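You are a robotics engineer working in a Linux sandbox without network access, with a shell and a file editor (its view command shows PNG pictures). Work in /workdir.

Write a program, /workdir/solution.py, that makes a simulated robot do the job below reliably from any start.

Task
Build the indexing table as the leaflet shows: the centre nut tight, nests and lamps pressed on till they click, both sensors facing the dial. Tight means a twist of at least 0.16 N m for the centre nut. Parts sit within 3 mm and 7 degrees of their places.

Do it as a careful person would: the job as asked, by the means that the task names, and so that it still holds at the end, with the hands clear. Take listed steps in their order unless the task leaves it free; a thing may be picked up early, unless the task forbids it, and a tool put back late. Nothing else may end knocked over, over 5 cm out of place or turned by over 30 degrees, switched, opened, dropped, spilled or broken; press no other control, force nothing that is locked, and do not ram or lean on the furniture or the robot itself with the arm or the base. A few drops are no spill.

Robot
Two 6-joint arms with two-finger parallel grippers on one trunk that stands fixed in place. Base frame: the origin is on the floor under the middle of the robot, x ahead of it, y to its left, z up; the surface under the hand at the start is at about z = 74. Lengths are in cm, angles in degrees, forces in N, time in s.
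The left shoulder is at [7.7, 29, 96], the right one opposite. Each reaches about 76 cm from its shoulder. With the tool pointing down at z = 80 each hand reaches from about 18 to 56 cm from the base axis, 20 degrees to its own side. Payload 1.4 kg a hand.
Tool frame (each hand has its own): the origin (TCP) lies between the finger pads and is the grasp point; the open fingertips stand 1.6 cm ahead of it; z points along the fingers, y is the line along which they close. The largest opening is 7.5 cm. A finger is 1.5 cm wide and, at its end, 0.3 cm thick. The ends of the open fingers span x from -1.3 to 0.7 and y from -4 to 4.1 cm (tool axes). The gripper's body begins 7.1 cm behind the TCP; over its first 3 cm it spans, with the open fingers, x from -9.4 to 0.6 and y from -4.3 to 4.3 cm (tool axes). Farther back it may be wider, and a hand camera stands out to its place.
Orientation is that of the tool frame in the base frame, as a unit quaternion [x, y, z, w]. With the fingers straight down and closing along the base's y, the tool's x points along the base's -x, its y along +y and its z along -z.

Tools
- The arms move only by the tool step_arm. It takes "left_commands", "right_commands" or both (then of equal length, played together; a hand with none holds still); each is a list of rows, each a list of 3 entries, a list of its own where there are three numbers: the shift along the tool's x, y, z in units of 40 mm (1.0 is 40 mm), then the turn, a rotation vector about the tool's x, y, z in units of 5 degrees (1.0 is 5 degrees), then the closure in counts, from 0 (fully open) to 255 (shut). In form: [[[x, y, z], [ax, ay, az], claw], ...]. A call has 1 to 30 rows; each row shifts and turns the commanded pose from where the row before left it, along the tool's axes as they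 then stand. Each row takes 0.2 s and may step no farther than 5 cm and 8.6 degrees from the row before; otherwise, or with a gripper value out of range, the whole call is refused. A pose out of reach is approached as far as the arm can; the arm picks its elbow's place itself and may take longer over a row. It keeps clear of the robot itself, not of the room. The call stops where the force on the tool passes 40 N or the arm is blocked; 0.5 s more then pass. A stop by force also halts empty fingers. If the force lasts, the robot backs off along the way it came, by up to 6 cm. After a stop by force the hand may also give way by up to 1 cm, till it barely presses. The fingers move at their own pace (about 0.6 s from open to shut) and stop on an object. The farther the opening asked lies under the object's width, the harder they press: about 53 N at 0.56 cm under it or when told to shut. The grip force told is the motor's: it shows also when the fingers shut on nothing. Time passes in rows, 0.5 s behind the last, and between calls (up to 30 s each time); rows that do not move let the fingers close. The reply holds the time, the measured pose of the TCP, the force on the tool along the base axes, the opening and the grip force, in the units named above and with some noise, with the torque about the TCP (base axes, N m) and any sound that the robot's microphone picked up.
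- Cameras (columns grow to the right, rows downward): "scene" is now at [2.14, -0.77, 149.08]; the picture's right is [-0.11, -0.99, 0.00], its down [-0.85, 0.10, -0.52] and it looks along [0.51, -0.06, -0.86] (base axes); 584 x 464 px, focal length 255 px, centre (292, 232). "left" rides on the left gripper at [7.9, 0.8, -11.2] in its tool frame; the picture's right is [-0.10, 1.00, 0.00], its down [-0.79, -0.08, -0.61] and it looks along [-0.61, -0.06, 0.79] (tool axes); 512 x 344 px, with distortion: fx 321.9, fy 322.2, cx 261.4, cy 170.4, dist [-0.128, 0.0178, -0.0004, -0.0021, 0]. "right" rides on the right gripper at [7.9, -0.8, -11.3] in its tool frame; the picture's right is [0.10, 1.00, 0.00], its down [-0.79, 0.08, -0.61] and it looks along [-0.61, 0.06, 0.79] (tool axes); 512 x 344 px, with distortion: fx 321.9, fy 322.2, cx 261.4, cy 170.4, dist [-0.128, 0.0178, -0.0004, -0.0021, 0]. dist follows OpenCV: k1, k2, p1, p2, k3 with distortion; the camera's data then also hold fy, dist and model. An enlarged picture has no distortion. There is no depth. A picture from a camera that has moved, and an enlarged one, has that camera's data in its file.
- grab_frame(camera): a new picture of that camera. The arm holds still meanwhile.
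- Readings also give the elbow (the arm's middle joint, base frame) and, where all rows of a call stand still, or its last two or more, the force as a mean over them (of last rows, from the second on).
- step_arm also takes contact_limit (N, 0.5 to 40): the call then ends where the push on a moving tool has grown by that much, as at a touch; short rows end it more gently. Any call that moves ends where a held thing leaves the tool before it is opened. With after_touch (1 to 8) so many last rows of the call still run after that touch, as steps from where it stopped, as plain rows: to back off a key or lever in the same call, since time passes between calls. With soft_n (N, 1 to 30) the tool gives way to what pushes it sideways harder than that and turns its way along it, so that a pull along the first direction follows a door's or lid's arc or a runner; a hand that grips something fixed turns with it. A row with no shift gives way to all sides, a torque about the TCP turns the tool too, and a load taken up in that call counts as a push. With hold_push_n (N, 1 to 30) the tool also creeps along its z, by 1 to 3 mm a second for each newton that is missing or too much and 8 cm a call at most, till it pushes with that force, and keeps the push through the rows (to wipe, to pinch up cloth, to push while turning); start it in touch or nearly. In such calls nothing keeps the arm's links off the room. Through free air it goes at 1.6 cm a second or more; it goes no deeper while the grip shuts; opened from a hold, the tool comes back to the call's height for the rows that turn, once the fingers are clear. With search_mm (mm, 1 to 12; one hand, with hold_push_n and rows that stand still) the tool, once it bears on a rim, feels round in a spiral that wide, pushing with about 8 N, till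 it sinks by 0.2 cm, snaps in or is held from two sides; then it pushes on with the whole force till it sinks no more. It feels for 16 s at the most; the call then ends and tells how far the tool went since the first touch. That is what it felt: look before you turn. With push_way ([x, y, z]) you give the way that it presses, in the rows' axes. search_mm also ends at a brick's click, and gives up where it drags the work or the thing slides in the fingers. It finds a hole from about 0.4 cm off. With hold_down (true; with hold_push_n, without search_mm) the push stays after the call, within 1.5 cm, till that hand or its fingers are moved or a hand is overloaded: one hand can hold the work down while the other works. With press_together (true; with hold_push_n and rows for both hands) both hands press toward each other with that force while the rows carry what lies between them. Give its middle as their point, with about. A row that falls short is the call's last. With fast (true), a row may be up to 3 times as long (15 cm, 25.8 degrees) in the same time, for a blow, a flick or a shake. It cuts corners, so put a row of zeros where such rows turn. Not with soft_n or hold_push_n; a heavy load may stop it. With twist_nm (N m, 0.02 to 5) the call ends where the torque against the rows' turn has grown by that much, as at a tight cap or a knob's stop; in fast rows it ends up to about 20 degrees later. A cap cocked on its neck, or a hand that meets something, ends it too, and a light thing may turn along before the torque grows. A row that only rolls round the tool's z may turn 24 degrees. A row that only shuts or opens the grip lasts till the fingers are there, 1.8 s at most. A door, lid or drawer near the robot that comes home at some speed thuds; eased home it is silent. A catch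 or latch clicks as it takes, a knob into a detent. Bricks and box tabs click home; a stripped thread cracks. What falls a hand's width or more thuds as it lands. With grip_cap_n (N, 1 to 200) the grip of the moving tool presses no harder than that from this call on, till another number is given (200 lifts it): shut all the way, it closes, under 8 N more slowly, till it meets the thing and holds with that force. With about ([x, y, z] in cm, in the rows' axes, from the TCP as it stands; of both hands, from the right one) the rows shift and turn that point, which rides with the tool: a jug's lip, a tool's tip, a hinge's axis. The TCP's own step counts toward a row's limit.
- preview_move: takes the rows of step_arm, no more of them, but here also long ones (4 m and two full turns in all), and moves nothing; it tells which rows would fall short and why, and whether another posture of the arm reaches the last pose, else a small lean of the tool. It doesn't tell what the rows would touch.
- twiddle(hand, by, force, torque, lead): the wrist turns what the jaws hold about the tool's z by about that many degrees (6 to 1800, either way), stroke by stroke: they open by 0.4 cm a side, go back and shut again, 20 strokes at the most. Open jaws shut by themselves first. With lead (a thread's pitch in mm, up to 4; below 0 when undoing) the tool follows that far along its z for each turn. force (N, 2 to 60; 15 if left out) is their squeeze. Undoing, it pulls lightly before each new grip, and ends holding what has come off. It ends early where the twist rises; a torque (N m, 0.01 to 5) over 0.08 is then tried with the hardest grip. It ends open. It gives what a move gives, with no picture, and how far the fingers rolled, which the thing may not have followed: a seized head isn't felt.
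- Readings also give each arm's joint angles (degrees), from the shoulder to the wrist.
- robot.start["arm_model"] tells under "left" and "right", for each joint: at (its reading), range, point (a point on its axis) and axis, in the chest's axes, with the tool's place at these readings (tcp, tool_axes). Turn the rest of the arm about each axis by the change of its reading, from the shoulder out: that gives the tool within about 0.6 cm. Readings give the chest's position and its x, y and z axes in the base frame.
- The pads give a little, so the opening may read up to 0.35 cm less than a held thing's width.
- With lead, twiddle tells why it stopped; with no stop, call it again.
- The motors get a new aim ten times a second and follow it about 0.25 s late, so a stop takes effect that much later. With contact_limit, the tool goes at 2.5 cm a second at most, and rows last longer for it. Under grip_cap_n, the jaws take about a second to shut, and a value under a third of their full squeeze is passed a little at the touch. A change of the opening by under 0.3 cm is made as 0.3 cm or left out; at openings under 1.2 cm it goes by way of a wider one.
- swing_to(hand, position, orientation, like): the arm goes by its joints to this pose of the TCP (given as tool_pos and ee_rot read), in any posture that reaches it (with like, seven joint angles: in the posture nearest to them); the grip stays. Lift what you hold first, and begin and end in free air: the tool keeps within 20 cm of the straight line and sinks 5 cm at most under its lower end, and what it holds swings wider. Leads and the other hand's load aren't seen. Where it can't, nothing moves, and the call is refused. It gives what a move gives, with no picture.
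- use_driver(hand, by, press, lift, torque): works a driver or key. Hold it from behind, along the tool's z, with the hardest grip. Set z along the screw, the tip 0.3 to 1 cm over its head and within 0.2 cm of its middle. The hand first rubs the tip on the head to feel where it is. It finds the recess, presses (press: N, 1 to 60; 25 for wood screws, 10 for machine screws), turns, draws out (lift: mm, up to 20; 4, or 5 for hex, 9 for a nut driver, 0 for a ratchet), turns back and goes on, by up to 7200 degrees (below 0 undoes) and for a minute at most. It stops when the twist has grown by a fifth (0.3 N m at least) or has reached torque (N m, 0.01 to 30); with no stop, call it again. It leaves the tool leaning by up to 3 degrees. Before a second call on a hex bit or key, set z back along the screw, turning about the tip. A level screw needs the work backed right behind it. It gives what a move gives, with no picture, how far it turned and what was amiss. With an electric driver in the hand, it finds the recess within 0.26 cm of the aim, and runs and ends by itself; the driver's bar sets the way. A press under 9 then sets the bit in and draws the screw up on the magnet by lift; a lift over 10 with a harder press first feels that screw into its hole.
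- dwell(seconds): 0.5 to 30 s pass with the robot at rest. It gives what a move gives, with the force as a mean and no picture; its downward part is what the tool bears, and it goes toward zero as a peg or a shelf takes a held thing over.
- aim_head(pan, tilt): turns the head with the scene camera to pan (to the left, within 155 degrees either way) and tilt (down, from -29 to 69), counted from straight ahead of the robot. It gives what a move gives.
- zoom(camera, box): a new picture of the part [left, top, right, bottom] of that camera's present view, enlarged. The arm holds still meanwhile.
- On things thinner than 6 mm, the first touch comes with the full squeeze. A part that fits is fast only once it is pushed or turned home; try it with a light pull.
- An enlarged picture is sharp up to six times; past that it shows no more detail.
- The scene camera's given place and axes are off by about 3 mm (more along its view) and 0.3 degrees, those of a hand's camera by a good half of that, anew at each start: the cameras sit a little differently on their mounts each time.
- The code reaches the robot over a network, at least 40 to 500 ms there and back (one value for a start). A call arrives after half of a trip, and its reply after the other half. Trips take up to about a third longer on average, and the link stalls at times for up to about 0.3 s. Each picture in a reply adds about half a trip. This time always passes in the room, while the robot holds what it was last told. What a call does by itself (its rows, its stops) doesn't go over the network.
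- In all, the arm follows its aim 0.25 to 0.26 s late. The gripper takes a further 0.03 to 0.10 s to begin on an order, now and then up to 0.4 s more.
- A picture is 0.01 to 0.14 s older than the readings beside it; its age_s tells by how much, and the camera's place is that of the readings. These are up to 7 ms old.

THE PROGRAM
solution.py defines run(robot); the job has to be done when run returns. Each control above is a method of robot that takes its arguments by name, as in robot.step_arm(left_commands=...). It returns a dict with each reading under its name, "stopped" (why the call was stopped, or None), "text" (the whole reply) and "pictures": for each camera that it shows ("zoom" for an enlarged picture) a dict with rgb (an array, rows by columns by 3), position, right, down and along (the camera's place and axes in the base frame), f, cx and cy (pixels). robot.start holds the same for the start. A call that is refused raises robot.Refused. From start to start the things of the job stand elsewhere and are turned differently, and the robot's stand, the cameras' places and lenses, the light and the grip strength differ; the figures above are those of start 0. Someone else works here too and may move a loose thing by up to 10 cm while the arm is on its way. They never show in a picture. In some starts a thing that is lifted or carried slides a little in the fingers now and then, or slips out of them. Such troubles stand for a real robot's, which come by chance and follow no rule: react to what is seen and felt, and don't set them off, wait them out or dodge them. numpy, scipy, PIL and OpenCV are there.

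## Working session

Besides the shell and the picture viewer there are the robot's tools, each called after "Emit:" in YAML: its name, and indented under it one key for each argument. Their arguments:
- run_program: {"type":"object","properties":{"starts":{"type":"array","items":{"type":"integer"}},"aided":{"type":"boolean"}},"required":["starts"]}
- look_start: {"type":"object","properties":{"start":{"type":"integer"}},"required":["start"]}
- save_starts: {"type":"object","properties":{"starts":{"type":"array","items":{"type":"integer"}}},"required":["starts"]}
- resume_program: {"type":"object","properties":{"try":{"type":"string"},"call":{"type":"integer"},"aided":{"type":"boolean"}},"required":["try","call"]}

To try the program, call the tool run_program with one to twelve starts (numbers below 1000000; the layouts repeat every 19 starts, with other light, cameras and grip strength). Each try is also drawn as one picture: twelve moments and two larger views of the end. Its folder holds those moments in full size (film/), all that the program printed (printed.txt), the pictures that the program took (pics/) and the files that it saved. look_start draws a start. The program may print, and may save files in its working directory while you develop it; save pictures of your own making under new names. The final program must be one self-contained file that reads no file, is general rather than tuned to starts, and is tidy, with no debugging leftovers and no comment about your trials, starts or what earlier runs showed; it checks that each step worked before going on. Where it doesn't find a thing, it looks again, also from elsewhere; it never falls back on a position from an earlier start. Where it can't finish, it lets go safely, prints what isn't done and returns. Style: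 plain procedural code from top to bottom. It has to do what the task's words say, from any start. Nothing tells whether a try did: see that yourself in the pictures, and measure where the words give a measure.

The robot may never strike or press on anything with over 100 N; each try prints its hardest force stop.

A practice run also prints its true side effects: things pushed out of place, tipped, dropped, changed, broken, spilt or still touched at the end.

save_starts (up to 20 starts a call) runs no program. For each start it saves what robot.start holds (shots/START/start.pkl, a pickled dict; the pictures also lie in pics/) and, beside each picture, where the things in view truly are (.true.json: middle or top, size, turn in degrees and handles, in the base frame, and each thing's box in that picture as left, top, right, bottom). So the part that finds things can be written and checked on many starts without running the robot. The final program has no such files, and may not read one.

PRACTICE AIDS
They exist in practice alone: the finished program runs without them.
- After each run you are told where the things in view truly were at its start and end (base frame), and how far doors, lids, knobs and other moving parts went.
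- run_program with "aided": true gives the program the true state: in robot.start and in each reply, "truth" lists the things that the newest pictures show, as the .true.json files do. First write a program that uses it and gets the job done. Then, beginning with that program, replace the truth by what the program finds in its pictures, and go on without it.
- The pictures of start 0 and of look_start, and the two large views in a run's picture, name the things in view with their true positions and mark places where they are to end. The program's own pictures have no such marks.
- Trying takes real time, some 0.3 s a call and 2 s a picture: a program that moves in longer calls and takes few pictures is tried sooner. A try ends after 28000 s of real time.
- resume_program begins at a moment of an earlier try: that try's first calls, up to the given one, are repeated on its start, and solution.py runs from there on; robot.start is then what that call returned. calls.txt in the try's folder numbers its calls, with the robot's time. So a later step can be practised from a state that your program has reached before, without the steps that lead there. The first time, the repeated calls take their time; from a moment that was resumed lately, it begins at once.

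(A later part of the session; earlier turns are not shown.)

```bash
cd /workdir && cat src/6_plan.py src/7_steps.py src/9_job.py
```

```text
# ---------------------------------------------------------------- keeping clear and choosing grips

CELL = 0.25
GRID_CORNER = np.array([-20, -110.0])
GRID_SHAPE = (880, 520)
TRUNK = [prism(rectangle(36, 110), 0, 85, None)]

# Grips: the tool's tilt and roll, how high the part is taken (0 to 1), and how far short of its middle.
GRIP_TILTS, GRIP_ROLLS, GRIP_HEIGHTS, GRIP_SHORTS = np.transpose(
    [(tilt, 0, height, 0) for tilt in np.r_[-40, -35, -30:0:10, 0:30:5, 30:45:2.5, 45:56:5] for height in (0, 0.5, 1)]
    + [(tilt, 0, height, short) for tilt in np.r_[42:67:1.5]
       for height, short in ((0.5, 0), (1, 0), (0.5, 0.3), (1, 0.3), (0.5, 0.6), (1, 0.6), (0.5, 0.9), (1, 0.9), (1, 1.2))]
    + [(way * tilt, 0, height, 0) for tilt in range(70, 171, 10) for way in (1, -1) for height in range(1 + (tilt > 110))]
    + [(90, roll, 0, 0) for roll in (90, -90)])
FROM_THE_SIDE = np.abs(GRIP_TILTS) >= 70    # grips for a part that has fallen over
BEARING_STEP = 5
BEARINGS = np.arange(0, 360, BEARING_STEP)
JAW_PLAY = 1.6      # how much wider than a part the jaws stand while they go round it
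HOVER = 3.0
AWKWARD = 15        # the cost from which on a plan is a last resort
TALLEST = 7.2       # of the loose parts: an empty hand travels above them, wherever they stand


def solids_of(parts):
    return [solid for part in parts if part.pose is not None for solid in placed(KINDS[part.kind].model, part.pose)]


def scenery(job, *without):
    """The solids of the base plate and of all parts that lie somewhere."""
    return placed(BASE, job.base) + solids_of(part for part in job.parts if all(part is not other for other in without))


def furniture(job):
    """The robot's trunk, and stairs that cover the leaning leaflet."""
    return TRUNK + [prism(rectangle(2, 43), 0, min(3.4 * (i + 1), 27), None, job.leaflet @ flat(2 * i + 0.7)) for i in range(9)]


def height_map(solids):
    """The height of some solids over each cell of the bench."""
    shapes = [(apply(solid["pose"], solid["corners"]), solid["planes"] is not None) for solid in solids]
    ground = np.full(GRID_SHAPE, BENCH_Z, np.float32)
    for corners, convex in sorted(shapes, key=lambda shape: shape[0][..., 2].max()):
        paint(ground, (corners[..., :2] - GRID_CORNER) / CELL, float(corners[..., 2].max()), convex)
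    return ground


def widened(ground, margin):
    size = 2 * int(round(margin / CELL)) + 1
    return cv2.dilate(ground, cv2.getStructuringElement(cv2.MORPH_ELLIPSE, (size, size)))


def grounds_of(job, solids):
    """Height maps of some solids with a tight, a roomy and a wide margin."""
    ground = height_map(solids + furniture(job))
    return [widened(ground, margin) for margin in (0.25, 0.9, 2.0)]


def headroom(ground, poses, points):
    """For each pose, the least height of the points over the ground."""
    to_cells = (np.diag([1 / CELL, 1 / CELL, 1, 1]) @ flat(*(CELL / 2 - GRID_CORNER)) @ poses)[:, :3].astype(np.float32)
    points, rooms = np.c_[points, np.ones(len(points))].T.astype(np.float32), [np.zeros(0)]
    for first in range(0, len(poses), 100):
        x, y, z = (to_cells[first:first + 100, axis] @ points for axis in range(3))
        cells = np.clip(y, 0, GRID_SHAPE[0] - 1).astype(np.int32) * GRID_SHAPE[1]
        cells += np.clip(x, 0, GRID_SHAPE[1] - 1).astype(np.int32)
        rooms.append((z - ground.take(cells)).min(1))
    return np.concatenate(rooms)


def travel(job, arm, goal):
    """Takes the tool to a pose: straight up, across just over all that is in the way, straight down."""
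    start = tool_pose(arm)
    ends = motor_angles(arm, [start, goal])
    poses = true_pose(arm, np.linspace(*ends, int(np.abs(ends[1] - ends[0]).max() / 1.5) + 2), arm.errors)
    points = np.r_[finger_points(arm.gap), finger_points(max(arm.gap, arm.asked_gap)), arm.body]
    ground = widened(height_map(scenery(job) + furniture(job)), 2.5)
    if arm.load is None:
        ground = np.maximum(ground, BENCH_Z + TALLEST)
    else:
        points = np.r_[points, apply(arm.hold, KINDS[arm.load.kind].corners)]
    lift = np.maximum(0, 2.2 - headroom(ground, poses, points))
    heights = maximum_filter1d(poses[:, 2, 3] + lift, 5, mode="nearest")
    poses[:, 2, 3] = np.minimum(np.maximum.accumulate(heights), np.maximum.accumulate(heights[::-1])[::-1])
    for leg in (line(start, poses[0]), poses, line(poses[-1], goal)):
        if len(leg) > 1:
            follow(job, arm, leg, 4.0 if arm.load is None else 3.0)


def grips_of(kind):
    """Tool poses in a part's frame: a row for each grip, a column for each bearing."""
    R = tool_turn(BEARINGS[None], GRIP_TILTS[:, None]) @ rot("z", GRIP_ROLLS[:, None])
    pad = R @ PAD + GRIP_SHORTS[:, None, None] * rot("z", BEARINGS)[..., 0]
    lowest = (R @ FINGERS[1]["corners"].T)[..., 2, :].min(-1)
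    tips = KINDS[kind].tips[0] + GRIP_HEIGHTS[:, None] * min(np.ptp(KINDS[kind].tips), 1.2)
    sides = KINDS[kind].height * (0.5 - 0.25 * GRIP_HEIGHTS[:, None])
    heights = np.where(FROM_THE_SIDE[:, None], sides - pad[..., 2], tips - lowest)
    return frame(np.stack([-pad[..., 0], -pad[..., 1], heights], -1), R)


def strain(arm, poses):
    """A cost that grows toward the limits of the arm, and is infinite at them."""
    joints, stretch = wanted_angles(arm, poses)
    room = np.minimum(joints - JOINT_RANGE[0], JOINT_RANGE[1] - joints)
    room = np.c_[room - 4, (FULL_STRETCH - stretch) * 5]
    cost = 1.5 * (np.maximum(0, 1 - room / 15) ** 2).sum(1)
    return cost + np.select([room.min(1) < -1.5, room.min(1) < 0], [np.inf, AWKWARD])


def pose_costs(arm, kind, poses, grounds, rise):
    """How awkward each tool pose is for gripping a part or letting it go, coming from so far above."""
    tilt, slant = -np.degrees(np.arcsin(np.clip(poses[:, 2, :2], -1, 1))).T
    cost = np.maximum(strain(arm, poses), strain(arm, raised(poses, rise))) + (tilt / np.where(tilt < 0, 25, 45)) ** 2
    cost += np.where((np.abs(slant) < 25) & (poses[:, 2, 2] < 0), (slant / 10) ** 2, np.inf)
    usable = np.flatnonzero(np.isfinite(cost))
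    tight, roomy, wide = grounds
    fingers = np.r_[finger_points(KINDS[kind].width), finger_points(KINDS[kind].width + JAW_PLAY)]
    for ground, points, needed, penalty in ((tight, fingers, -0.1, np.inf), (tight, arm.body, 0, np.inf),
                                            (tight, fingers, 0.05, AWKWARD), (roomy, arm.body, 0.3, AWKWARD),
                                            (roomy, fingers, 0.05, 0.6), (wide, arm.body, 0.7, 0.6),
                                            (wide, arm.body, 2.0, 0.4), (tight, SIGHT_LINE, 0, 1.5)):
        cost[usable[headroom(ground, poses[usable], points) < needed]] += penalty
        usable = usable[np.isfinite(cost[usable])]
    return cost


def grip_costs(arm, kind, pose, grounds, rise=HOVER):
    poses = (pose @ grips_of(kind)).reshape(-1, 4, 4)
    costs = pose_costs(arm, kind, poses, grounds, rise).reshape(-1, len(BEARINGS))
    return costs + (0.6 * GRIP_HEIGHTS + 2 * GRIP_SHORTS + 3 * GRIP_SHORTS ** 2 + 2 * AWKWARD * (GRIP_SHORTS > 1))[:, None]


def askew(kind, most=0):
    """For each grip, a cost for how far the jaws stand off the part's flats; a sensor's ends are flats too."""
    flats = KINDS[kind].flats
    angle = np.abs(wrapped(BEARINGS, flats)) if flats else np.zeros(len(BEARINGS))
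    cost = np.where(angle > most, np.inf, angle / 10 + (angle / 15) ** 2)
    return np.where(GRIP_ROLLS[:, None] == 0, cost, 0 if kind == "sensor" else np.inf)


def shunned(part, hand):
    """For each grip, a cost for being like one with which this hand has failed at this part."""
    return sum((np.abs(GRIP_TILTS - GRIP_TILTS[row]) < 8)[:, None] + 1.0 * (np.abs(wrapped(BEARINGS - BEARINGS[column])) < 20)
               for side, row, column in part.failures if side == hand)


def turns_of(kind):
    """The angles by which a part can be turned and look the same."""
    return np.arange(0, 360, KINDS[kind].turn or BEARING_STEP)


def onward_costs(kind, at_end):
    """For each grip, the least cost at the end of a carry, however the part is turned there."""
    return np.min([np.roll(at_end, turn // BEARING_STEP, 1) for turn in turns_of(kind)], 0)


def from_the_edge(job, points):
    return (np.array([32.5, 65]) - np.abs(apply(inv(job.bench), points)[..., :2])).min(-1)


def free_spots(job, part):
    """Clear places on the bench, near the robot, where a part can be put down and gripped anew."""
    radius = KINDS[part.kind].radius
    ground = height_map(scenery(job, part) + furniture(job))
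    room = cv2.distanceTransform((ground <= BENCH_Z).astype(np.uint8), cv2.DIST_L2, 5) * CELL - radius
    rows, columns = np.mgrid[0:GRID_SHAPE[0]:4, 0:GRID_SHAPE[1]:4].reshape(2, -1)
    spots = np.c_[np.c_[columns, rows] * CELL + GRID_CORNER, np.full(len(rows), BENCH_Z)]
    usable = (from_the_edge(job, spots) > radius + 2.5) & (room[rows, columns] > 1.5)
    spots, cramped = spots[usable], 4 * np.maximum(0, 5 - room[rows, columns][usable])
    left, right = (np.abs(norm(spots[:, :2] - shoulder(hand)[:2]) - 40) for hand in SIDES)
    chosen = []
    for away in (np.maximum(left, right), left, right, left, right):
        chosen.append(spots[(away + cramped).argmin()])
        cramped = cramped + 100 * (norm(spots - chosen[-1]) < 8)
    return chosen


def rests_at(part, spot):
    """The poses in which a part that has fallen over can be laid on a spot."""
    kind = KINDS[part.kind]
    rests = [frame(spot + [0, 0, kind.width / 2], R) @ flat(z=-kind.height / 2) for R in ways_to_lie(part.kind, 45)]
    if lean_of(part.pose) > 140:
        rests += [flat(*spot, yaw) @ upturned(kind.height) for yaw in yaws_of(part.kind, 45)]
    return [rest for rest in rests if apply(rest, kind.corners)[:, 2].min() > BENCH_Z - 0.3]


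def seat_costs(job, step, grounds):
    """For each hand, the cost of each grip for putting a step's part on its seat."""
    costs = {}
    for hand, arm in job.arms.items():
        cost = grip_costs(arm, step.kind, seat_of(job, step), grounds, step.rise + HOVER) + askew(step.kind)
        if step.fasten == "screw":
            cost = maximum_filter1d(cost, 100 // BEARING_STEP + 1, axis=1, mode="wrap")
        lever = (np.maximum(0, GRIP_TILTS - (28 if step.fasten else 35)) / 7) ** 2
        costs[hand] = onward_costs(step.kind, cost) + np.where((GRIP_SHORTS > 0) | FROM_THE_SIDE, np.inf, lever)[:, None]
    return costs


def cheapest(plans):
    return min(plans, key=lambda plan: plan.cost)


def plan_carry(job, part, step=None, solids=None):
    """Chooses a hand and a grip that take a part to a step's seat, or to a spot from where that works.

    Without a step it goes to a spot. A part that has fallen over is stood on the bench first, and
    may before that have to be laid another way round. The plan's cost is infinite where nothing works.
    """
    kind, grips, plans, fallen = part.kind, grips_of(part.kind), [], lean_of(part.pose) > 40
    grounds = grounds_of(job, scenery(job, part) if solids is None else solids)
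    seated = seat_costs(job, step, grounds) if step else dict.fromkeys(SIDES, 0)

    def costs_at(pose):
        return {hand: grip_costs(arm, kind, pose, grounds) + shunned(part, hand) for hand, arm in job.arms.items()}

    def least(costs, onward):
        return min((costs[hand] + askew(kind) + onward[hand]).min() for hand in SIDES)

    def consider(onward, spot, extra, off_flats=0):
        for hand in SIDES:
            costs = here[hand] + askew(kind, off_flats) + onward[hand] + extra
            best = np.unravel_index(costs.argmin(), costs.shape)
            plans.append(SimpleNamespace(cost=costs[best], arm=job.arms[hand], part=part, grip=grips[best], spot=spot,
                                         choice=(hand, *best)))

    def consider_spot(spot, costs, extra):
        extra += 1.5 * (part.moves + 1) + 0.3 * max(0, 8 - from_the_edge(job, spot[:3, 3]))
        consider({hand: onward_costs(kind, costs[hand]) for hand in SIDES}, spot, extra, 30)

    here = costs_at(part.pose)
    consider(seated, None, 0 if step and not fallen else np.inf)
    for spot in free_spots(job, part) if cheapest(plans).cost > 2.5 else ():
        there = costs_at(flat(*spot))
        for yaw in yaws_of(kind):
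            turned = {hand: np.roll(there[hand], -yaw // BEARING_STEP, 1) for hand in SIDES}
            consider_spot(flat(*spot, yaw), turned, least(turned, seated))
        rests = rests_at(part, spot) if fallen else []
        lying = [costs_at(rest) for rest in rests]
        to_stand = [least(costs, {hand: there[hand].min(1, keepdims=True) for hand in SIDES}) + 5 for costs in lying]
        by_way_of = {hand: np.min([onward_costs(kind, costs[hand]) + extra + 5 for costs, extra in zip(lying, to_stand)]
                                  or [np.inf], 0) for hand in SIDES}
        for rest, costs, extra in zip(rests, lying, to_stand):
            consider_spot(rest, costs, min(extra, least(costs, by_way_of)))
    return cheapest(plans)


def turn_costs(job, arm, place, turns, rise):
    """How awkward it is to set the held part at a place, for each of these turns."""
    poses = place @ frame(R=rot("z", turns)) @ inv(arm.hold)
    return pose_costs(arm, arm.load.kind, poses, grounds_of(job, scenery(job)), rise + HOVER)


# ---------------------------------------------------------------- the steps of the leaflet

THREAD_LENGTH = 0.7
THREAD_PITCH = 0.125


def leaflet_steps():
    """Each step: the kind of part, the step that it sits on (None: the base plate), its pose on
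    that, how far it slides down, how it is fastened, and how high it rests until then."""
    def step(name, kind, on, seat, rise, fasten=None, rest=0.0):
        return SimpleNamespace(name=name, kind=kind, on=on, seat=seat, rise=rise, fasten=fasten, rest=rest,
                               part=None, yaw=0.0)

    steps = [step("tall bush", "tall bush", None, flat(), 7.7),
             step("short bush", "short bush", None, flat(0, -7), 3.3),
             step("crank", "crank", None, flat(0, -7, 1.2, -90), 2.1),
             step("star wheel", "star wheel", None, flat(z=1.8), 5.9),
             step("dial", "dial", "star wheel", flat(z=2.6), 3.3),
             step("centre nut", "nut", None, flat(z=6.7), 1.0, "screw", THREAD_LENGTH)]
    stations = {"blue": 90, "green": 0, "yellow": -90, "red": 180}
    steps += [step("nest for " + shade, "nest", "dial", flat(yaw=yaw) @ flat(5.35, 0, 0.6), 0.6, "click")
              for shade, yaw in stations.items()]
    steps += [step(shade + " workpiece", shade + " workpiece", "nest for " + shade, flat(z=1.05), 0.85)
              for shade in stations]
    posts = {"far": flat(9.6, 0, 0, 180), "left": flat(0, 9.6, 0, -90)}
    steps += [step(side + " post", "post", None, seat, 1.5) for side, seat in posts.items()]
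    steps += [step(side + " sensor", "sensor", side + " post", flat(z=6.2), 1.0) for side in posts]
    steps += [step("green lamp", "green lamp", None, flat(8.5, -12.5, 1.4), 0.7, "click", 0.42),
              step("red lamp", "red lamp", "green lamp", flat(z=3.25), 0.75, "click", 0.42)]
    return {entry.name: entry for entry in steps}


def seat_of(job, step):
    """The pose that a step's part is to have; what it sits on may be turned within its play."""
    below = job.steps.get(step.on)
    return (seat_of(job, below) @ flat(yaw=below.yaw) if below else job.base) @ step.seat


def done_steps(job):
    return [step for step in job.steps.values() if step.part is not None]


def next_step(job):
    return next((step for step in job.steps.values() if step.part is None), None)


def loose_parts(job, kind=None):
    return [part for part in job.parts if kind in (None, part.kind) and part.pose is not None
            and all(part is not step.part for step in job.steps.values())]


def restack(job):
    for step in done_steps(job):
        step.part.pose = seat_of(job, step) @ flat(yaw=step.yaw)


def rides_on(job, step, carrier):
    return step is carrier or (step.on is not None and rides_on(job, job.steps[step.on], carrier))


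# ---------------------------------------------------------------- the job

def carry(job, plan, step):
    log('CARRY', plan.part.kind, '->', step.name if plan.spot is None else (plan.spot[:2, 3], round(lean_of(plan.spot))), plan.arm.hand, 'tilt', GRIP_TILTS[plan.choice[1]], 'short', GRIP_SHORTS[plan.choice[1]], 'cost', plan.cost, 'from', plan.part.pose[:3, 3], 'lean', round(lean_of(plan.part.pose)))
    for arm in job.arms.values():
        if arm is not plan.arm:
            park(job, arm)
    plan.part.failures.append(plan.choice)
    pick_up(job, plan.arm, plan.part, plan.grip)
    if plan.arm.load is not None and plan.spot is None:
        put_on(job, plan.arm, step)
    elif plan.arm.load is not None:
        put_down(job, plan.arm, plan.spot)
    plan.part.failures.pop()


def best_plan(job, parts, step):
    """A plan that gets one of these parts on its way, or clears away a neighbour that makes this awkward."""
    plan = cheapest(plan_carry(job, part, step) for part in parts)
    part, limit = plan.part, max(AWKWARD, plan.cost - AWKWARD / 2)
    others = [other for other in loose_parts(job) if other is not part and other.moves < 3]
    others = sorted(others, key=lambda other: norm(other.pose[:2, 3] - part.pose[:2, 3]))[:5]
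    groups = [[other] for other in others] + [others[:count] for count in range(2, len(others) + 1)]
    for group in groups if plan.cost > AWKWARD else ():
        if plan_carry(job, part, step, scenery(job, part, *group)).cost < limit:
            easier = cheapest(plan_carry(job, other) for other in group)
            if easier.cost < limit:
                return easier
    return plan


def shut_in(job, part):
    """Whether a part will be much more awkward to take once the steps before its own are done."""
    steps = list(job.steps.values())
    last = max(index for index, step in enumerate(steps) if step.kind == part.kind)
    built = [SimpleNamespace(kind=step.kind, pose=seat_of(job, step)) for step in steps[:last]]
    costs = []
    for parts in (built, []):
        grounds = grounds_of(job, placed(BASE, job.base) + solids_of(parts))
        costs.append(min((grip_costs(arm, part.kind, part.pose, grounds) + askew(part.kind, 30)).min() for arm in job.arms.values()))
    return costs[0] > min(costs[1] + 1.6, AWKWARD)


def next_plan(job, step):
    """What to carry next: a part that the table would shut in, else the step's own or what blocks it."""
    for part in loose_parts(job) if not done_steps(job) else ():
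        if part.moves < 2 and shut_in(job, part):
            plan = best_plan(job, [part], None)
            if np.isfinite(plan.cost):
                return plan
    parts = loose_parts(job, step.kind)
    require(parts, "it is not in sight")
    plan = best_plan(job, [part for part in parts if part.astray] or parts, step)
    require(np.isfinite(plan.cost), "no hand gets at it")
    return plan


def clear_hands(job):
    """After a setback: lets go of what is stuck, puts down what else is held, and frees the fingers."""
    for arm in job.arms.values():
        if arm.load is not None and holds_fast(job, arm):
            let_go(job, arm)
        spots = [] if arm.load is None else [flat(*spot) for spot in free_spots(job, arm.load)]
        spots.sort(key=lambda spot: turn_costs(job, arm, spot, turns_of(arm.load.kind), 0).min())
        for spot in spots:
            if arm.load is not None:
                with suppress(RuntimeError, job.robot.Refused):
                    put_down(job, arm, spot)
        arm.load = None
        set_gap(job, arm, arm.asked_gap or arm.gap + JAW_PLAY)


def work(job):
    """Does the steps in their order. It looks round first, after each setback and when all is built."""
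    setbacks, stale = Counter(), True
    for _ in range(150):
        step = next_step(job)
        try:
            if stale:
                clear_hands(job)
                look_round(job)
            elif step:
                carry(job, next_plan(job, step), step)
            else:
                return
            stale = step is not None and next_step(job) is None
        except (RuntimeError, job.robot.Refused) as trouble:
            name = step.name if step else "last look"
            print(f"{name}: {trouble}")
            log('TROUBLE', name, trouble); shot(job, 'trouble%d' % _N[1])
            setbacks[name], stale = setbacks[name] + 1, True
            if setbacks[name] > 6:
                return


def new_job(robot):
    steps = leaflet_steps()
    parts = [SimpleNamespace(kind=step.kind, pose=None, astray=False, clicked=False, moves=0, failures=[])
             for step in steps.values()]
    job = SimpleNamespace(robot=robot, base=None, steps=steps, parts=parts,
                          arms={hand: new_arm(hand, robot.start) for hand in SIDES},
                          wide={hand: as_view(robot.start["pictures"][hand]) for hand in SIDES})
    for arm in job.arms.values():
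        stay(job, arm)
    return job


def run(robot):
    job = new_job(robot)
    work(job)
    for _ in range(2):
        with suppress(RuntimeError, robot.Refused):
            clear_hands(job)
            for arm in job.arms.values():
                park(job, arm)
    undone = [step.name for step in job.steps.values() if step.part is None]
    print("Not done: " + ", ".join(undone) if undone else "The indexing table is built.")
```

```bash
cd /workdir && cat src/8_moves.py
```

```text
# ---------------------------------------------------------------- looking round

def find_fixtures(job):
    """Finds the base plate, the leaflet and the bench; the plate also shows how the head camera is off."""
    for pan in (0, 20, -20):
        take_readings(job, job.robot.aim_head(pan=pan, tilt=58))
        wide, close = bench_pictures(job)
        found = find_base(close)
        if found["share"] > 0.3:
            break
    require(found["share"] > 0.3, "the base plate is not in sight")
    job.base = flat(*found["pose"][:2, 3], PLATE_Z, yaw_of(found["pose"]))
    wide["pose"] = job.head = job.base @ inv(found["pose"]) @ close["pose"]
    job.leaflet = find_leaflet(wide, job.base)["pose"]
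    job.bench = find_bench(wide, job.base)


def survey(job):
    """Sees with the head camera which parts are still where they were, and finds the others."""
    view = dict(bench_pictures(job)[1], pose=job.head)
    for step in reversed(done_steps(job)):
        if step.rise < 2 and not step.fasten and all(other.on != step.name for other in done_steps(job)):
            found = fit(view, KINDS[step.kind].model, step.part.pose, (0.15, 0.15, 0.05, 0.5, 0.5, 3),
                        fixed_solids(job, step.part))
            log('  still', step.name, found["share"], found["count"])
            if found["count"] > 40 and found["share"] < 0.66:
                step.part.pose, step.part = None, None
    for part in loose_parts(job):
        if in_sight(job, view, part):
            found = sighted_at(job, view, part, part.pose)
            part.pose = found["pose"] if found["score"] > 0.35 else None
    step = next_step(job)
    log('  missing', [p.kind for p in missing_parts(job)] if len(missing_parts(job)) < 9 else 'many'); sought = missing_parts(job)
    for part in missing_parts(job, step.kind)[:1] if step else ():
        part.astray = True
        found = sighted_at(job, view, part, raised(seat_of(job, step), step.rest / 2))
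        part.pose = found["pose"] if found["score"] > 0.35 else None
    for astray in (False, True):
        find_parts(job, view, astray)
    log('SURVEY', [(p.kind, None if p.pose is None else p.pose[:3, 3], p.astray) for p in sought if len(sought) < 9 or p.pose is None or p.astray]); keep_survey(job, view)


def look_from(job, arm, point, turn, tilt, distance):
    """A picture of a point from a hand that is turned aside so far and tilted at least so much."""
    x, y, _ = point - shoulder(arm.hand)
    R = tool_turn(np.degrees(np.arctan2(y, x)) + turn, tilt + np.arange(0, 30, 5))
    poses = frame(point - R @ (distance * np.array([-0.42, 0, 0.9]) + arm.mount[:3, 3]), R)
    poses[:, 2, 3] = np.maximum(poses[:, 2, 3], PLATE_Z + 13)
    travel(job, arm, poses[(strain(arm, poses) + 0.1 * np.arange(len(poses))).argmin()])
    return hand_view(job, arm)


def calibrate_on_base(job, arm):
    """Looks at the base plate from several sides and fits the arm's errors."""
    for side in ((0, 0, 32), (-55, 5, 29), (-20, 25, 27), (20, 0, 25), (55, 15, 27)):
        view = look_from(job, arm, apply(job.base, (1.5, -2, 0)), *side)
        if not arm.sightings:
            on_plate = silhouette(view, BASE[:1], job.base) > 0
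            arm.gain = arm.gain * 146 / np.median(view["rgb"][on_plate], 0)
            view = hand_view(job, arm)
        blockers = in_the_way(arm) + solids_of(job.parts)
        guesses = [job.base @ flat(yaw=yaw) for yaw in range(-8, 9, 2)]
        pose, _ = search(view, BASE, guesses, 4, blockers, pixels_per_cm=4)
        found = fit(view, BASE, pose, (2, 2, 2, 5, 5, 5), blockers, (14, 10, 7, 5, 3, 2))
        if found["share"] > 0.45:
            note_sighting(job, arm, found)
            calibrate(job, arm)
    log('CAL', arm.hand, len(arm.sightings), arm.errors)
    require(len(arm.sightings) >= 3, "the hand's camera doesn't see the base plate")


def search_by_hand(job, arm):
    """Looks for missing parts behind the table, on it and beside it, from where the head can't look."""
    side, arm.asked_gap = SIDES[arm.hand], OPENING
    for x, y, turn in ((17, 2 * side, -35), (0, 0, -20), (-5, 0, 45), (10, 35 * side, 0)):
        if missing_parts(job):
            view = look_from(job, arm, apply(job.base, (x, y, 0)), turn * side, -5, 30)
            for astray in (False, True):
                find_parts(job, view, astray, in_the_way(arm))
            log('  by hand', arm.hand, x, y, [p.kind for p in missing_parts(job)]); keep_survey(job, view)


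def look_round(job):
    if job.base is None:
        find_fixtures(job)
    survey(job)
    for arm in job.arms.values():
        if len(arm.sightings) < 3:
            calibrate_on_base(job, arm)
        search_by_hand(job, arm)
        park(job, arm)


def close_view(job, arm, kind, pose, spare):
    middle, size = extent(KINDS[kind].model)
    return hand_view(job, arm, apply(pose, middle), size + spare)


def right_way_round(view, name, pose, blockers):
    """Of a part's pose and those that look alike, the one that the picture bears out best."""
    kind = KINDS[name]
    if not len(kind.alike) or (name == "post" and lean_of(pose) < 40):
        return pose
    poses, scores = [pose, *(pose @ other for other in kind.alike)], []
    for guess in poses:
        found = fit(view, kind.model, guess, (0.15, 0.15, 0.15, 1, 1, 1), blockers, (6, 3))
        marks = fit(view, kind.marks, found["pose"], (0.05, 0.05, 0.05, 0.1, 0.1, 0.1), blockers, (3, 2))
        scores.append(found["share"] + search(view, kind.model, [found["pose"]], 0.08, blockers, 14)[1]
                      + (marks["share"] - 0.5 if marks["count"] else 0))
    log('  alike', scores[0], np.sort(scores)[::-1][:3])
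    return poses[np.argmax(scores)] if max(scores) > scores[0] + (0.15 if kind.marks else 0.05) else pose


def seen_near(view, name, given, radius, blockers, may_lean):
    """The pose that a close view gives to a part within radius of a given one, and a score."""
    kind, pose = KINDS[name], given
    spread = (0.6, 0.6, 0.5, *[6 if may_lean else 0.3] * 2, 5 if kind.turn else 0.01)
    for slide, yaws, pixels_per_cm in ((radius, range(-42, 43, 6), 8), (0.25, range(-12, 13, 3), 14)):
        pivot = middle_of(name, pose)
        guesses = [pivot @ flat(yaw=yaw) @ inv(pivot) @ pose for yaw in (yaws if kind.turn or may_lean else [0])]
        best, score = search(view, kind.model, guesses, slide, blockers, pixels_per_cm, level=False)
        fits = [fit(view, kind.model, start, spread, blockers, (12, 8, 5, 3)) for start in (pose, best)]
        found = fits[0] if fits[0]["share"] > fits[1]["share"] + 0.1 else fits[1]
        pose = found["pose"] @ flat(yaw=0 if kind.turn else -step_to(given, found["pose"])[5])
    return pose, score + found["share"]


def look_at(job, arm, part, given, first=False):
    """Where the hand's camera sees a resting part. A first look also sees which way round it lies."""
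    model, radius = KINDS[part.kind].model, 1.8 if first else 0.6
    view = close_view(job, arm, part.kind, given, radius)
    blockers = in_the_way(arm) + scenery(job, part)
    if len(visible_edges(view, model, given, blockers)[0]) < 25:
        return given
    pose, score = seen_near(view, part.kind, given, radius, blockers, (first and part.astray) or lean_of(given) > 8)
    if first and part.astray:
        guesses = ways_to_rest(part.kind, middle_of(part.kind, given)[:3, 3])
        for guess, _ in ranked(view, model, guesses, radius, blockers, level=False)[:3]:
            other = seen_near(view, part.kind, guess, 0.6, blockers, True)
            log('  anyhow', score, other[1], lean_of(pose), lean_of(other[0]))
            pose, score = other if other[1] > score + 0.15 else (pose, score)
    log('  look', part.kind, score, step_to(part.pose, pose))
    if score < 1.05:
        part.pose = None
    require(part.pose is not None, "it isn't where it was")
    return right_way_round(view, part.kind, pose, blockers) if first else pose


def note_pose(part, pose):
    part.astray = part.astray or lean_of(pose) > 20
    part.pose = pose if part.astray else flat(*pose[:2, 3], BENCH_Z, yaw_of(pose))


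# ---------------------------------------------------------------- taking parts

def held_pose(arm):
    return tool_pose(arm) @ arm.hold


def holding_at(arm, place, height=0.0):
    """The tool's pose that has the held part so high over a place."""
    return raised(place, height) @ inv(arm.hold)


def squeezed(kind, hold):
    """The pose in the tool that the flat jaws give to a part: between them, and square to them."""
    across, middle = hold[1, :3], flat(z=KINDS[kind].height / 2)
    square = across * (np.abs(across) == np.abs(across).max() if KINDS[kind].flats else [1, 1, 0])
    hold = hold @ middle @ frame(R=Rotation.align_vectors([across], [square])[0].as_matrix())
    return flat(y=-hold[1, 3]) @ hold @ inv(middle)


def close_on(job, arm, part, pose, grip, force):
    """Brings the open jaws round a resting part, by sight, and shuts them on it; gives its pose."""
    width = KINDS[part.kind].width
    for _ in range(3):
        creep(job, arm, pose @ grip)
        pose = look_at(job, arm, part, pose)
        miss = apply(tool_pose(arm), PAD) - apply(pose @ grip, PAD)
        log('  grip miss', miss)
        if (norm(miss[:2]) < 0.3 and abs(miss[2]) < 0.2) or miss[2] > 1.2:
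            break
    require(norm(miss) < 0.7, "the jaws don't get round it")
    set_gap(job, arm, 0, grip_cap_n=force)
    log('  gap', arm.gap)
    require(0.7 * width < arm.gap < width + 0.6, "the jaws missed it")
    arm.load, arm.hold = part, squeezed(part.kind, inv(tool_pose(arm)) @ pose)
    part.pose = None
    return pose


def pick_up(job, arm, part, grip):
    """Looks at a part from above and grips it, unless it lies so that another grip has to be chosen."""
    kind, planned = KINDS[part.kind], part.pose
    above = apply(planned, kind.corners)[:, 2].max() + 2.6 - apply(planned @ grip, PAD)[2]
    arm.asked_gap = kind.width * (np.abs(grip[:3, 1]).sum() if kind.flats else 1) + JAW_PLAY
    travel(job, arm, raised(planned @ grip, max(HOVER, above)))
    stay(job, arm)
    pose = look_at(job, arm, part, planned, first=True)
    note_pose(part, pose)
    change = step_to(planned, part.pose)
    if norm(change[:3]) > 1.2 or norm(change[3:]) > 10 or np.isinf(strain(arm, [part.pose @ grip])[0]):
        log('  REPLAN', change)
        return
    move(job, arm, raised(pose @ grip, 1.5))
    pose = look_at(job, arm, part, pose)
    creep(job, arm, raised(pose @ grip, 1.0))
    short = norm(apply(grip, PAD)[:2])
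    close_on(job, arm, part, pose, grip, LIGHT_GRIP if short > 0.5 else FIRM_GRIP)


def check_hold(job, arm):
    """Sees that the part is still in the fingers, and measures it anew where it has slid."""
    kind, guess = KINDS[arm.load.kind], held_pose(arm)
    if arm.gap < 0.6 * kind.width:
        arm.load = None
    require(arm.load is not None, "it slipped out of the fingers")
    view = close_view(job, arm, arm.load.kind, guess, 0.8)
    blockers = placed(fingers_at(arm.gap), tool_pose(arm))
    pivot = middle_of(arm.load.kind, guess) @ flat(yaw=yaw_of(tool_pose(arm) @ flat(yaw=90)) - 90)
    spin = 3 if kind.turn and not kind.flats else 0.1
    found = fit_about(view, kind.model, guess, pivot, (0.05, 0.05, 0.05, 0.2, 0.5, spin), blockers)
    start = guess
    if found["share"] < 0.7:
        guesses = [raised(pivot, -drop) @ frame(R=rot("y", lean) @ rot("z", yaw)) @ inv(pivot) @ guess
                   for drop in (0, 0.4, 0.8, 1.2) for lean in (0, -8, 8, -16, 16)
                   for yaw in ((0, -6, 6, -12, 12) if spin > 1 else (0,))]
        start, _ = search(view, kind.model, guesses, 0.4, blockers, 12, level=False)
        start = tool_pose(arm) @ squeezed(arm.load.kind, inv(tool_pose(arm)) @ start)
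    loose = fit_about(view, kind.model, start, pivot, (0.5, 0.1, 0.5, 0.3, 5, spin), blockers, (14, 10, 6, 4, 3))
    log('  hold', found["step"], found["share"], 'loose', step_to(guess, loose["pose"]), loose["share"], 'SLID' if loose["share"] > found["share"] + 0.12 else '')
    if loose["share"] > found["share"] + 0.12:
        found = loose
    arm.hold = inv(tool_pose(arm)) @ found["pose"]


def open_jaws(job, arm):
    """Takes the strain off a part that stands, and opens the jaws round it."""
    part = arm.load
    part.pose, part.astray, arm.load = held_pose(arm), True, None
    play(job, arm, paced(arm, [arm.motors + arm.droop], 1.0))
    set_gap(job, arm, KINDS[part.kind].width + JAW_PLAY)


def let_go(job, arm):
    open_jaws(job, arm)
    move(job, arm, raised(tool_pose(arm), HOVER))


# ---------------------------------------------------------------- putting parts on

# Where to aim at each try: off by so much in x and y, and turned by so much.
TRIES = [(0, 0, 0), (0, 0, 0), (0, 0, 0), (0.14, 0, 1.5), (-0.07, 0.12, -1.5), (-0.07, -0.12, 0),
         (-0.22, 0, 3), (0.11, -0.19, -3), (0.11, 0.19, 0), (0, 0, 0), (0.3, 0, -5), (0, 0.3, 5), (-0.3, 0, 0), (0, -0.3, 0)]


def see_seat(job, arm, step):
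    """A step's seat as this arm sees it now: by the base plate first, then by what it sits on."""
    view, shift = hand_view(job, arm), np.eye(4)
    built = placed(BASE, job.base) + solids_of(other.part for other in done_steps(job))
    found = fit_about(view, built, np.eye(4), job.base, (0.2, 0.2, 0.2, 0.3, 0.3, 0.3), in_the_way(arm))
    found["pose"] = found["pose"] @ job.base
    if found["share"] > 0.4:
        before = camera_pose(arm)
        note_sighting(job, arm, found)
        calibrate(job, arm)
        view["pose"] = camera_pose(arm)
        shift = view["pose"] @ inv(before) @ found["pose"] @ inv(job.base)
    carrier = job.steps.get(step.on)
    while carrier and carrier.on and not KINDS[carrier.kind].turn:
        carrier = job.steps[carrier.on]
    if carrier is None or not KINDS[carrier.kind].turn:
        return shift @ seat_of(job, step)
    riders = [other.part for other in done_steps(job) if rides_on(job, other, carrier)]
    found = fit_about(view, solids_of(riders), shift, shift @ carrier.part.pose, (0.06, 0.06, 0.04, 0.15, 0.15, 2),
                      in_the_way(arm) + placed(scenery(job, *riders), shift))
    log('  carrier', carrier.name, found["step"], found["share"], found["count"], 'yaw', carrier.yaw + found["step"][5])
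    if found["share"] < 0.4:
        return shift @ seat_of(job, step)
    seat = found["pose"] @ seat_of(job, step)
    carrier.yaw = np.clip(carrier.yaw + found["step"][5], -6, 6)
    restack(job)
    return seat


def height_over(arm, place):
    return held_pose(arm)[2, 3] - place[2, 3]


def sink(job, arm, place, top, bottom):
    """Lowers the held part past the height top, bit by bit while it goes; tells how high it stops."""
    goal = top - 0.6
    while True:
        lower(job, arm, holding_at(arm, place, goal), 3.5)
        height = height_over(arm, place)
        log('  sink', goal, step_to(place, held_pose(arm)))
        if goal <= bottom or height > goal + 0.3:
            return height
        goal = max(height - 1.0, bottom)


def wiggle(job, arm, place, height):
    """Turns a part that has caught on its shaft to and fro, under a light push."""
    poses = [holding_at(arm, place @ flat(yaw=yaw), height - 0.3) for yaw in (1.5, 3, 4.5, 1.5, -1.5, -3, -4.5, -2, 1, 0)]
    play(job, arm, leading(arm, poses, 3.5))


def holds_fast(job, arm):
    """Tries with a light pull whether the held part is fastened."""
    pose = held_pose(arm)
    lower(job, arm, holding_at(arm, pose, 0.4), -5)
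    lifted = height_over(arm, pose)
    lower(job, arm, holding_at(arm, pose), 1)
    log('  pull', lifted)
    return lifted < 0.75


def click_home(job, arm):
    """Presses harder and harder until the part clicks, and eases off again; tells whether it did."""
    joints = arm.motors
    for push in (18, 23, 28, 33, 38):
        if not arm.load.clicked:
            play(job, arm, paced(arm, [joints + bearing(arm, joints, push)], 0.6))
            log('  press', push, arm.load.clicked, job.robot.last[arm.hand + '_wrist_force'])
    stay(job, arm, joints)
    log('  click', arm.load.clicked, arm.hand)
    require(arm.load.clicked or not holds_fast(job, arm), "it is stuck without a click")
    return arm.load.clicked


def feel_on(job, arm, step, turn):
    """Carries the held part to its seat and tries round about until it goes on; gives the seat as seen."""
    seat, height, entered = seat_of(job, step), step.rise, False
    travel(job, arm, holding_at(arm, seat @ turn, step.rise + 1.6))
    for count, (x, y, yaw) in enumerate(TRIES):
        if count % 3 == 0 or entered:
            settle(job, arm, holding_at(arm, seat @ turn, min(step.rise, height + 1) + 1.0), learning=0 if count else 0.3)
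            check_hold(job, arm)
            seat = see_seat(job, arm, step)
        place = seat @ flat(x, y, 0, yaw) @ turn
        settle(job, arm, holding_at(arm, place, min(step.rise, height + 0.3) + 0.6))
        log('  hover', count, step_to(seat @ turn, held_pose(arm)))
        height = sink(job, arm, place, min(step.rise, height + 0.3), step.rest - 0.2)
        if step.rest + 0.3 < height < step.rise - 0.9:
            wiggle(job, arm, place, height)
            log('  wiggled', height, height_over(arm, place))
            height = sink(job, arm, place, height_over(arm, place), step.rest - 0.2)
        entered = height < step.rest + (0.1 if step.fasten == "screw" else 0.2) + 0.015 * count
        if entered and (step.fasten != "click" or click_home(job, arm)):
            log('  HOME', step.name, count, step_to(seat @ turn, held_pose(arm)))
            return seat
    raise RuntimeError("it doesn't go on")


def stroke(job, arm, place, grip, end, drop=0.0, push=0.0, **options):
    """Takes a grip round an upright axis to the turn end; gives how far that was clockwise, and any stop."""
    def still_to_go():
        return yaw_of(inv(place @ flat(yaw=end)) @ tool_pose(arm) @ inv(grip))

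    angle = still_to_go()
    poses = [place @ flat(0, 0, -share * drop, end + (1 - share) * angle) @ grip for share in np.linspace(0, 1, 40)[1:]]
    stopped = play(job, arm, paced(arm, leading(arm, poses, push), 4.0), **options)["stopped"]
    return angle - still_to_go(), stopped


def turn_nut(job, arm, seat, turns, push):
    """One stroke down the thread under a light grip, which ends where the twist rises."""
    place, drop = frame(held_pose(arm)[:3, 3], seat[:3, :3]), THREAD_PITCH * (turns[0] - turns[1]) / 360
    return stroke(job, arm, place, inv(arm.hold), turns[1], drop, push, twist_nm=0.28, grip_cap_n=LIGHT_GRIP)


def tighten(job, arm):
    """Turns the nut on in small steps; tells whether the twist shows it to be tight."""
    start, twists = held_pose(arm), []
    for turned in range(3, 46, 3):
        reply = play(job, arm, leading(arm, [holding_at(arm, start @ flat(yaw=-turned))] * 3))
        twists.append(reply[arm.hand + "_torque"][2])
        log('  tighten', turned, reply[arm.hand + "_torque"])
        if twists[-1] > 0.45:
            return True
    return np.median(twists[-7:]) > 0.3


def screw_down(job, arm, seat, turns):
    """Runs the caught nut down its thread, gripping it anew for each stroke, and tightens it."""
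    nut, grip = arm.load, inv(arm.hold)
    grip[:3, 3] -= np.r_[apply(grip, PAD)[:2], apply(grip, FINGERS[1]["corners"])[:, 2].min() - KINDS["nut"].tips[0]]
    seen, left, firm = held_pose(arm), min(height_over(arm, seat), THREAD_LENGTH), False
    for _ in range(50):
        place = frame(seen[:3, 3], seat[:3, :3])
        open_jaws(job, arm)
        stroke(job, arm, place, grip, turns[0])
        seen = close_on(job, arm, nut, place @ flat(yaw=turns[0]), grip, FIRM_GRIP if firm else LIGHT_GRIP)
        if firm and tighten(job, arm):
            return
        turned, stopped = (0, None) if firm else turn_nut(job, arm, seat, turns, 0)
        left -= THREAD_PITCH * turned / 360
        firm = not firm and (bool(stopped) or left < 0)
        log('  stroke', turned, left, step_to(seat, seen)[:3], firm)
    raise RuntimeError("the nut doesn't get tight")


def longest_stroke(job, arm, seat):
    """The two turns of the held nut between which the hand moves most freely."""
    turns = np.arange(0, 360, 10)
    costs = turn_costs(job, arm, seat, turns, 0)
    options = [(maximum_filter1d(costs, 2 * half + 1, mode="wrap") - 0.25 * half, half) for half in range(3, 8)]
    costs, half = min(options, key=lambda option: option[0].min())
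    require(np.isfinite(costs.min()), "the hand can't turn the nut")
    return turns[costs.argmin()] + 10 * half, turns[costs.argmin()] - 10 * half


def best_turn(job, arm, place, rise):
    """The turn at which the held part is best set at a place."""
    turns = turns_of(arm.load.kind)
    costs = turn_costs(job, arm, place, turns, rise)
    log('  turn cost', costs.min())
    require(np.isfinite(costs.min()), "the hand can't set it there with this grip")
    return turns[costs.argmin()]


def centre_dial(job, arm):
    """Turns the dial, by the part that the hand has just set on it, to the middle of its play."""
    dial = job.steps["dial"]
    turned = yaw_of(inv(job.base) @ dial.part.pose)
    log('  dial turned', turned)
    if abs(turned) > 1:
        settle(job, arm, job.base @ flat(yaw=-turned) @ inv(job.base) @ tool_pose(arm))
        dial.yaw -= turned / 2


def check_seated(job, arm, step):
    """Sees that a part that has been let go sits on its seat; else it counts as loose again."""
    part, kind, seat = step.part, KINDS[step.kind], see_seat(job, arm, step)
    blockers = in_the_way(arm) + placed(scenery(job, part), seat @ inv(seat_of(job, step)))
    spread = (0.1, 0.1, 0.3, 1, 1, 3 if kind.turn else 0.01)
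    view = close_view(job, arm, step.kind, seat, 0.5)
    found = fit(view, kind.model, seat, spread, blockers)
    seen = found["pose"] if step.fasten else right_way_round(view, step.kind, found["pose"], blockers)
    miss = step_to(seat, seen)
    log('  SEATED', step.name, miss, found["share"], found["count"])
    sits = found["count"] < 25 or (found["share"] > 0.6 and np.abs(miss[:3]).max() < 0.3 and norm(miss[3:]) < 6)
    if not sits and not part.clicked:
        step.part, part.pose = None, seen
    require(step.part, "it doesn't sit right")
    step.yaw = miss[5]
    restack(job)


def put_on(job, arm, step):
    """Sets the held part on its seat, unless it is caught there already, fastens it and lets go."""
    part, seat = arm.load, seat_of(job, step)
    turns = longest_stroke(job, arm, seat) if step.fasten == "screw" else [best_turn(job, arm, seat, step.rise)]
    caught = step.fasten and norm(step_to(seat, held_pose(arm))[:3]) < 1.5 and holds_fast(job, arm)
    if not caught:
        seat = feel_on(job, arm, step, flat(yaw=turns[0]))
    if step.fasten == "screw":
        if not caught:
            turn_nut(job, arm, seat, turns, 3)
            require(holds_fast(job, arm), "the nut hasn't caught the thread")
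        screw_down(job, arm, seat, turns)
    elif caught:
        settle(job, arm, holding_at(arm, flat(*held_pose(arm)[:3, 3], yaw_of(held_pose(arm)))))
        require(click_home(job, arm), "it doesn't click")
    if step.on and rides_on(job, job.steps[step.on], job.steps["dial"]):
        centre_dial(job, arm)
    let_go(job, arm)
    step.part = part
    restack(job)
    check_seated(job, arm, step)


def put_down(job, arm, spot):
    """Sets the held part on the bench."""
    part = arm.load
    place = spot @ flat(yaw=best_turn(job, arm, spot, 0))
    travel(job, arm, holding_at(arm, place, 1.5))
    check_hold(job, arm)
    require(sink(job, arm, place, 0.6, -1.0) < 1.2, "something is in the way on the bench")
    let_go(job, arm)
    part.moves, part.astray = part.moves + 1, False
    note_pose(part, part.pose)
```

```bash
cd /workdir && du -sh runs/* 2>/dev/null | awk '{split($2,a,"/"); split(a[2],b,"_"); print b[1], $1}' | sort | awk '{v=$2; u=substr(v,length(v)); n=substr(v,1,length(v)-1); if(u=="G")n*=1000; if(u=="K")n/=1000; s[$1]+=n} END{for(k in s) print k, s[k]}' | sort | tr '\n' ';'; echo; du -sh /workdir /tmp; ls runs/037_start58 | head -30; cat devhooks.py xf.py x16.py
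```

```text
002 6;003 4.4;004 5.9;005 32;006 130;007 16;008 4.3;009 155;010 139;011 19;012 60;013 8.7;014 160;015 4.5;016 110;017 14;018 3.4;019 7.8;032 2426;033 7562;034 25;035 4482;036 9687;037 29833;
55G	/workdir
7.3M	/tmp
calls.txt
ck_crank.pkl
ck_dial.pkl
ck_end.pkl
ck_short_bush.pkl
ck_star_wheel.pkl
ck_tall_bush.pkl
f
film
film.png
log.txt
pics
printed.txt
s_end.jpg
s_trouble267.jpg
s_trouble299.jpg
s_trouble330.jpg
s_trouble362.jpg
s_trouble393.jpg
s_trouble424.jpg
s_trouble455.jpg
solution.py
survey25.jpg
survey25.pkl
survey25.png
survey280.jpg
survey280.pkl
survey280.png
survey282.jpg
survey282.pkl

# ======== dev hooks
import pickle, time, os, base64, traceback
np.set_printoptions(precision=2,suppress=True,linewidth=200)
_LOG=open('log.txt','w'); _N=[0,0,0.]; _T0=time.time()
def log(*a):
    print('[%d %.0f]'%(_N[1],_N[2]),*[round(float(x),3) if isinstance(x,(float,np.floating)) else x for x in a],file=_LOG,flush=True)
def _draw(view,items,blockers=()):
    im=np.clip(view['rgb'][:,:,::-1],0,255).astype(np.uint8).copy()
    for (model,T),col in zip(items,[(0,255,255),(255,0,255),(0,255,0),(0,128,255)]*19):
        X,u,n=visible_edges(view,model,T,blockers)
        for x,y in u: cv2.circle(im,(int(x*16),int(y*16)),9,col,-1,cv2.LINE_AA,4)
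    return im
_fit=fit; KEEP=[False]
def fit(view,model,T,spread,blockers=(),reaches=(6,4,3,2)):
    f=_fit(view,model,T,spread,blockers,reaches)
    if view['rgb'].shape[1]==512 and len(model):
        _N[0]+=1; os.makedirs('f',exist_ok=True)
        im=_draw(view,[(model,f['pose'])],blockers); cv2.putText(im,'%d c%d %.2f'%(_N[0],_N[1],f['share']),(4,14),0,.5,(0,0,255),1)
        cv2.imwrite('f/%03d.jpg'%_N[0],im)
        name=next((k for k,v in KINDS.items() if v.model[0]['corners'] is model[0]['corners']),'model')
        log('   fit',_N[0],name,'share %.2f n %d'%(f['share'],f['count']),step_to(T,f['pose']))
        if KEEP[0]: pickle.dump(dict(rgb=cv2.imencode('.png',np.clip(view['rgb'],0,255).astype('uint8'))[1],view={k:view[k] for k in('f','centre','pose')},name=name,T=T,pose=f['pose'],blockers=blockers,spread=spread,model=model),open('f/%03d.pkl'%_N[0],'wb'))
    return f
class _Robot:
    def __init__(s,r): s._r=r; s.start=r.start; s.Refused=r.Refused; s.last=r.start
    def __getattr__(s,n):
        def call(**kw):
            r=getattr(s._r,n)(**kw); _N[1]+=1
            if 'time_s' in r: _N[2]=r['time_s']; s.last=r
            opts={k:v for k,v in kw.items() if not k.endswith('commands')}
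            if n not in('zoom','grab_frame'):
                h=kw.get('hand') or ('left' if 'left_commands' in kw else 'right')
                extra={k:v for k,v in r.items() if k not in s.start and k not in('stopped','text','pictures','truth','stops so far') and not k.startswith('stopped') and 'allow' not in k and 'mean' not in k}
                if VERBOSE[0] or r.get('stopped') or extra: log('  ',n,h[0],len(kw.get(h+'_commands',[])),opts or '','F',r.get(h+'_wrist_force'),'gap',r.get(h+'_finger_gap'),r.get(h+'_finger_force'),r.get('stopped') or '',extra or '')
            return r
        return call
VERBOSE=[True]
def checkpoint(job,name):
    d={k:v for k,v in vars(job).items() if k not in('robot','wide')}
    d['wide']={h:dict(v,rgb=np.zeros((344,512,0))) for h,v in job.wide.items()}
    pickle.dump((d,_N[1]),open(f'ck_{name}.pkl','wb')); log('checkpoint',name,'call',_N[1])
def restore(robot,blob):
    d,n=pickle.loads(base64.b64decode(blob)); _N[1]=n
    return SimpleNamespace(robot=robot,**d)
def shot(job,name,cam='scene',at=None,mag=5):
    p=job.robot.grab_frame(camera=cam)['pictures'][cam]
    if at is not None:
        v=as_view(p); size=np.array(p['rgb'].shape[1::-1]); c=np.clip(project(v,at),size/mag/2,size-size/mag/2)
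        p=job.robot.zoom(camera=cam,box=np.r_[c-size/mag/2,c+size/mag/2].tolist())['pictures']['zoom']
    cv2.imwrite(f's_{name}.jpg',p['rgb'][:,:,::-1]); return p

def keep_survey(job,view):
    im=_draw(view,[(KINDS[p.kind].model,p.pose) for p in job.parts if p.pose is not None]); cv2.imwrite('survey%d.jpg'%_N[1],im)
    cv2.imwrite('survey%d.png'%_N[1],np.clip(view['rgb'][:,:,::-1],0,255).astype('uint8'))
    pickle.dump(dict(view={k:view[k] for k in('f','centre','pose')},job={k:v for k,v in vars(job).items() if k not in('robot','wide')}),open('survey%d.pkl'%_N[1],'wb'))
_next_plan=next_plan; _CK=set()
def next_plan(job,step):
    if step.name not in _CK: _CK.add(step.name); checkpoint(job,step.name.replace(' ','_'))
    return _next_plan(job,step)
def go(job):
    try:
        work(job)
        if next_step(job): log('FAILED',next_step(job).name)
        checkpoint(job,'end')
        clear_hands(job)
        for arm in job.arms.values(): park(job,arm)
        shot(job,'end',at=apply(job.base,(1.5,-2,3)),mag=4)
    except Exception: log('CRASH',traceback.format_exc())
    log('END',len(done_steps(job)),'real',time.time()-_T0)


def run(robot):
    robot=_Robot(robot); VERBOSE[0]=False; KEEP[0]=True
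    go(restore(robot,BLOB) if 'BLOB' in globals() else new_job(robot))

_rng=[None]; _count=[None]
_play=play
def play(job,arm,aims,**options):
    if _count[0] is None or arm.load is None or options: return _play(job,arm,aims,**options)
    aims=np.array(aims)
    if len(aims)<=_count[0]:
        _count[0]-=len(aims); return _play(job,arm,aims)
    k=_count[0]; _count[0]=None
    part=arm.load
    if k: _play(job,arm,aims[:k])
    log('DROP',part.kind,held_pose(arm)[:3,3])
    arm.asked_gap=min(7.5,arm.gap+1.0)
    if _rng[0].random()<0.5:
        T=nudged(tool_pose(arm),np.r_[0,0,0,0,_rng[0].choice([-12,12]),0]) ; g=arm.asked_gap; arm.asked_gap=0
        _play(job,arm,leading(arm,[T])); arm.asked_gap=g
    _play(job,arm,aims[k:k+3])
    arm.load=None; stay(job,arm); arm.asked_gap=0
    raise RuntimeError('it slipped out of the fingers (injected)')
_pick_up=pick_up
def pick_up(job,arm,part,grip):
    _count[0]=None
    _pick_up(job,arm,part,grip)
    if arm.load is not None and _rng[0].random()<0.2 and norm(apply(inv(job.base),held_pose(arm)[:3,3])[:2])>8: _count[0]=int(_rng[0].integers(3,24))
_check_hold=check_hold
def check_hold(job,arm):
    _count[0]=None; _check_hold(job,arm)
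def run(robot):
    _rng[0]=np.random.default_rng(int(abs(robot.start['left_tool_pos'][0]*1e4+robot.start['right_tool_pos'][1]*100)))
    robot=_Robot(robot); VERBOSE[0]=False; KEEP[0]=True
    go(new_job(robot))du: cannot read directory '/tmp/bash_tool_b1e3440b-6ebe-4fc2-a54d-5f0e86c2fa11': Permission denied
```

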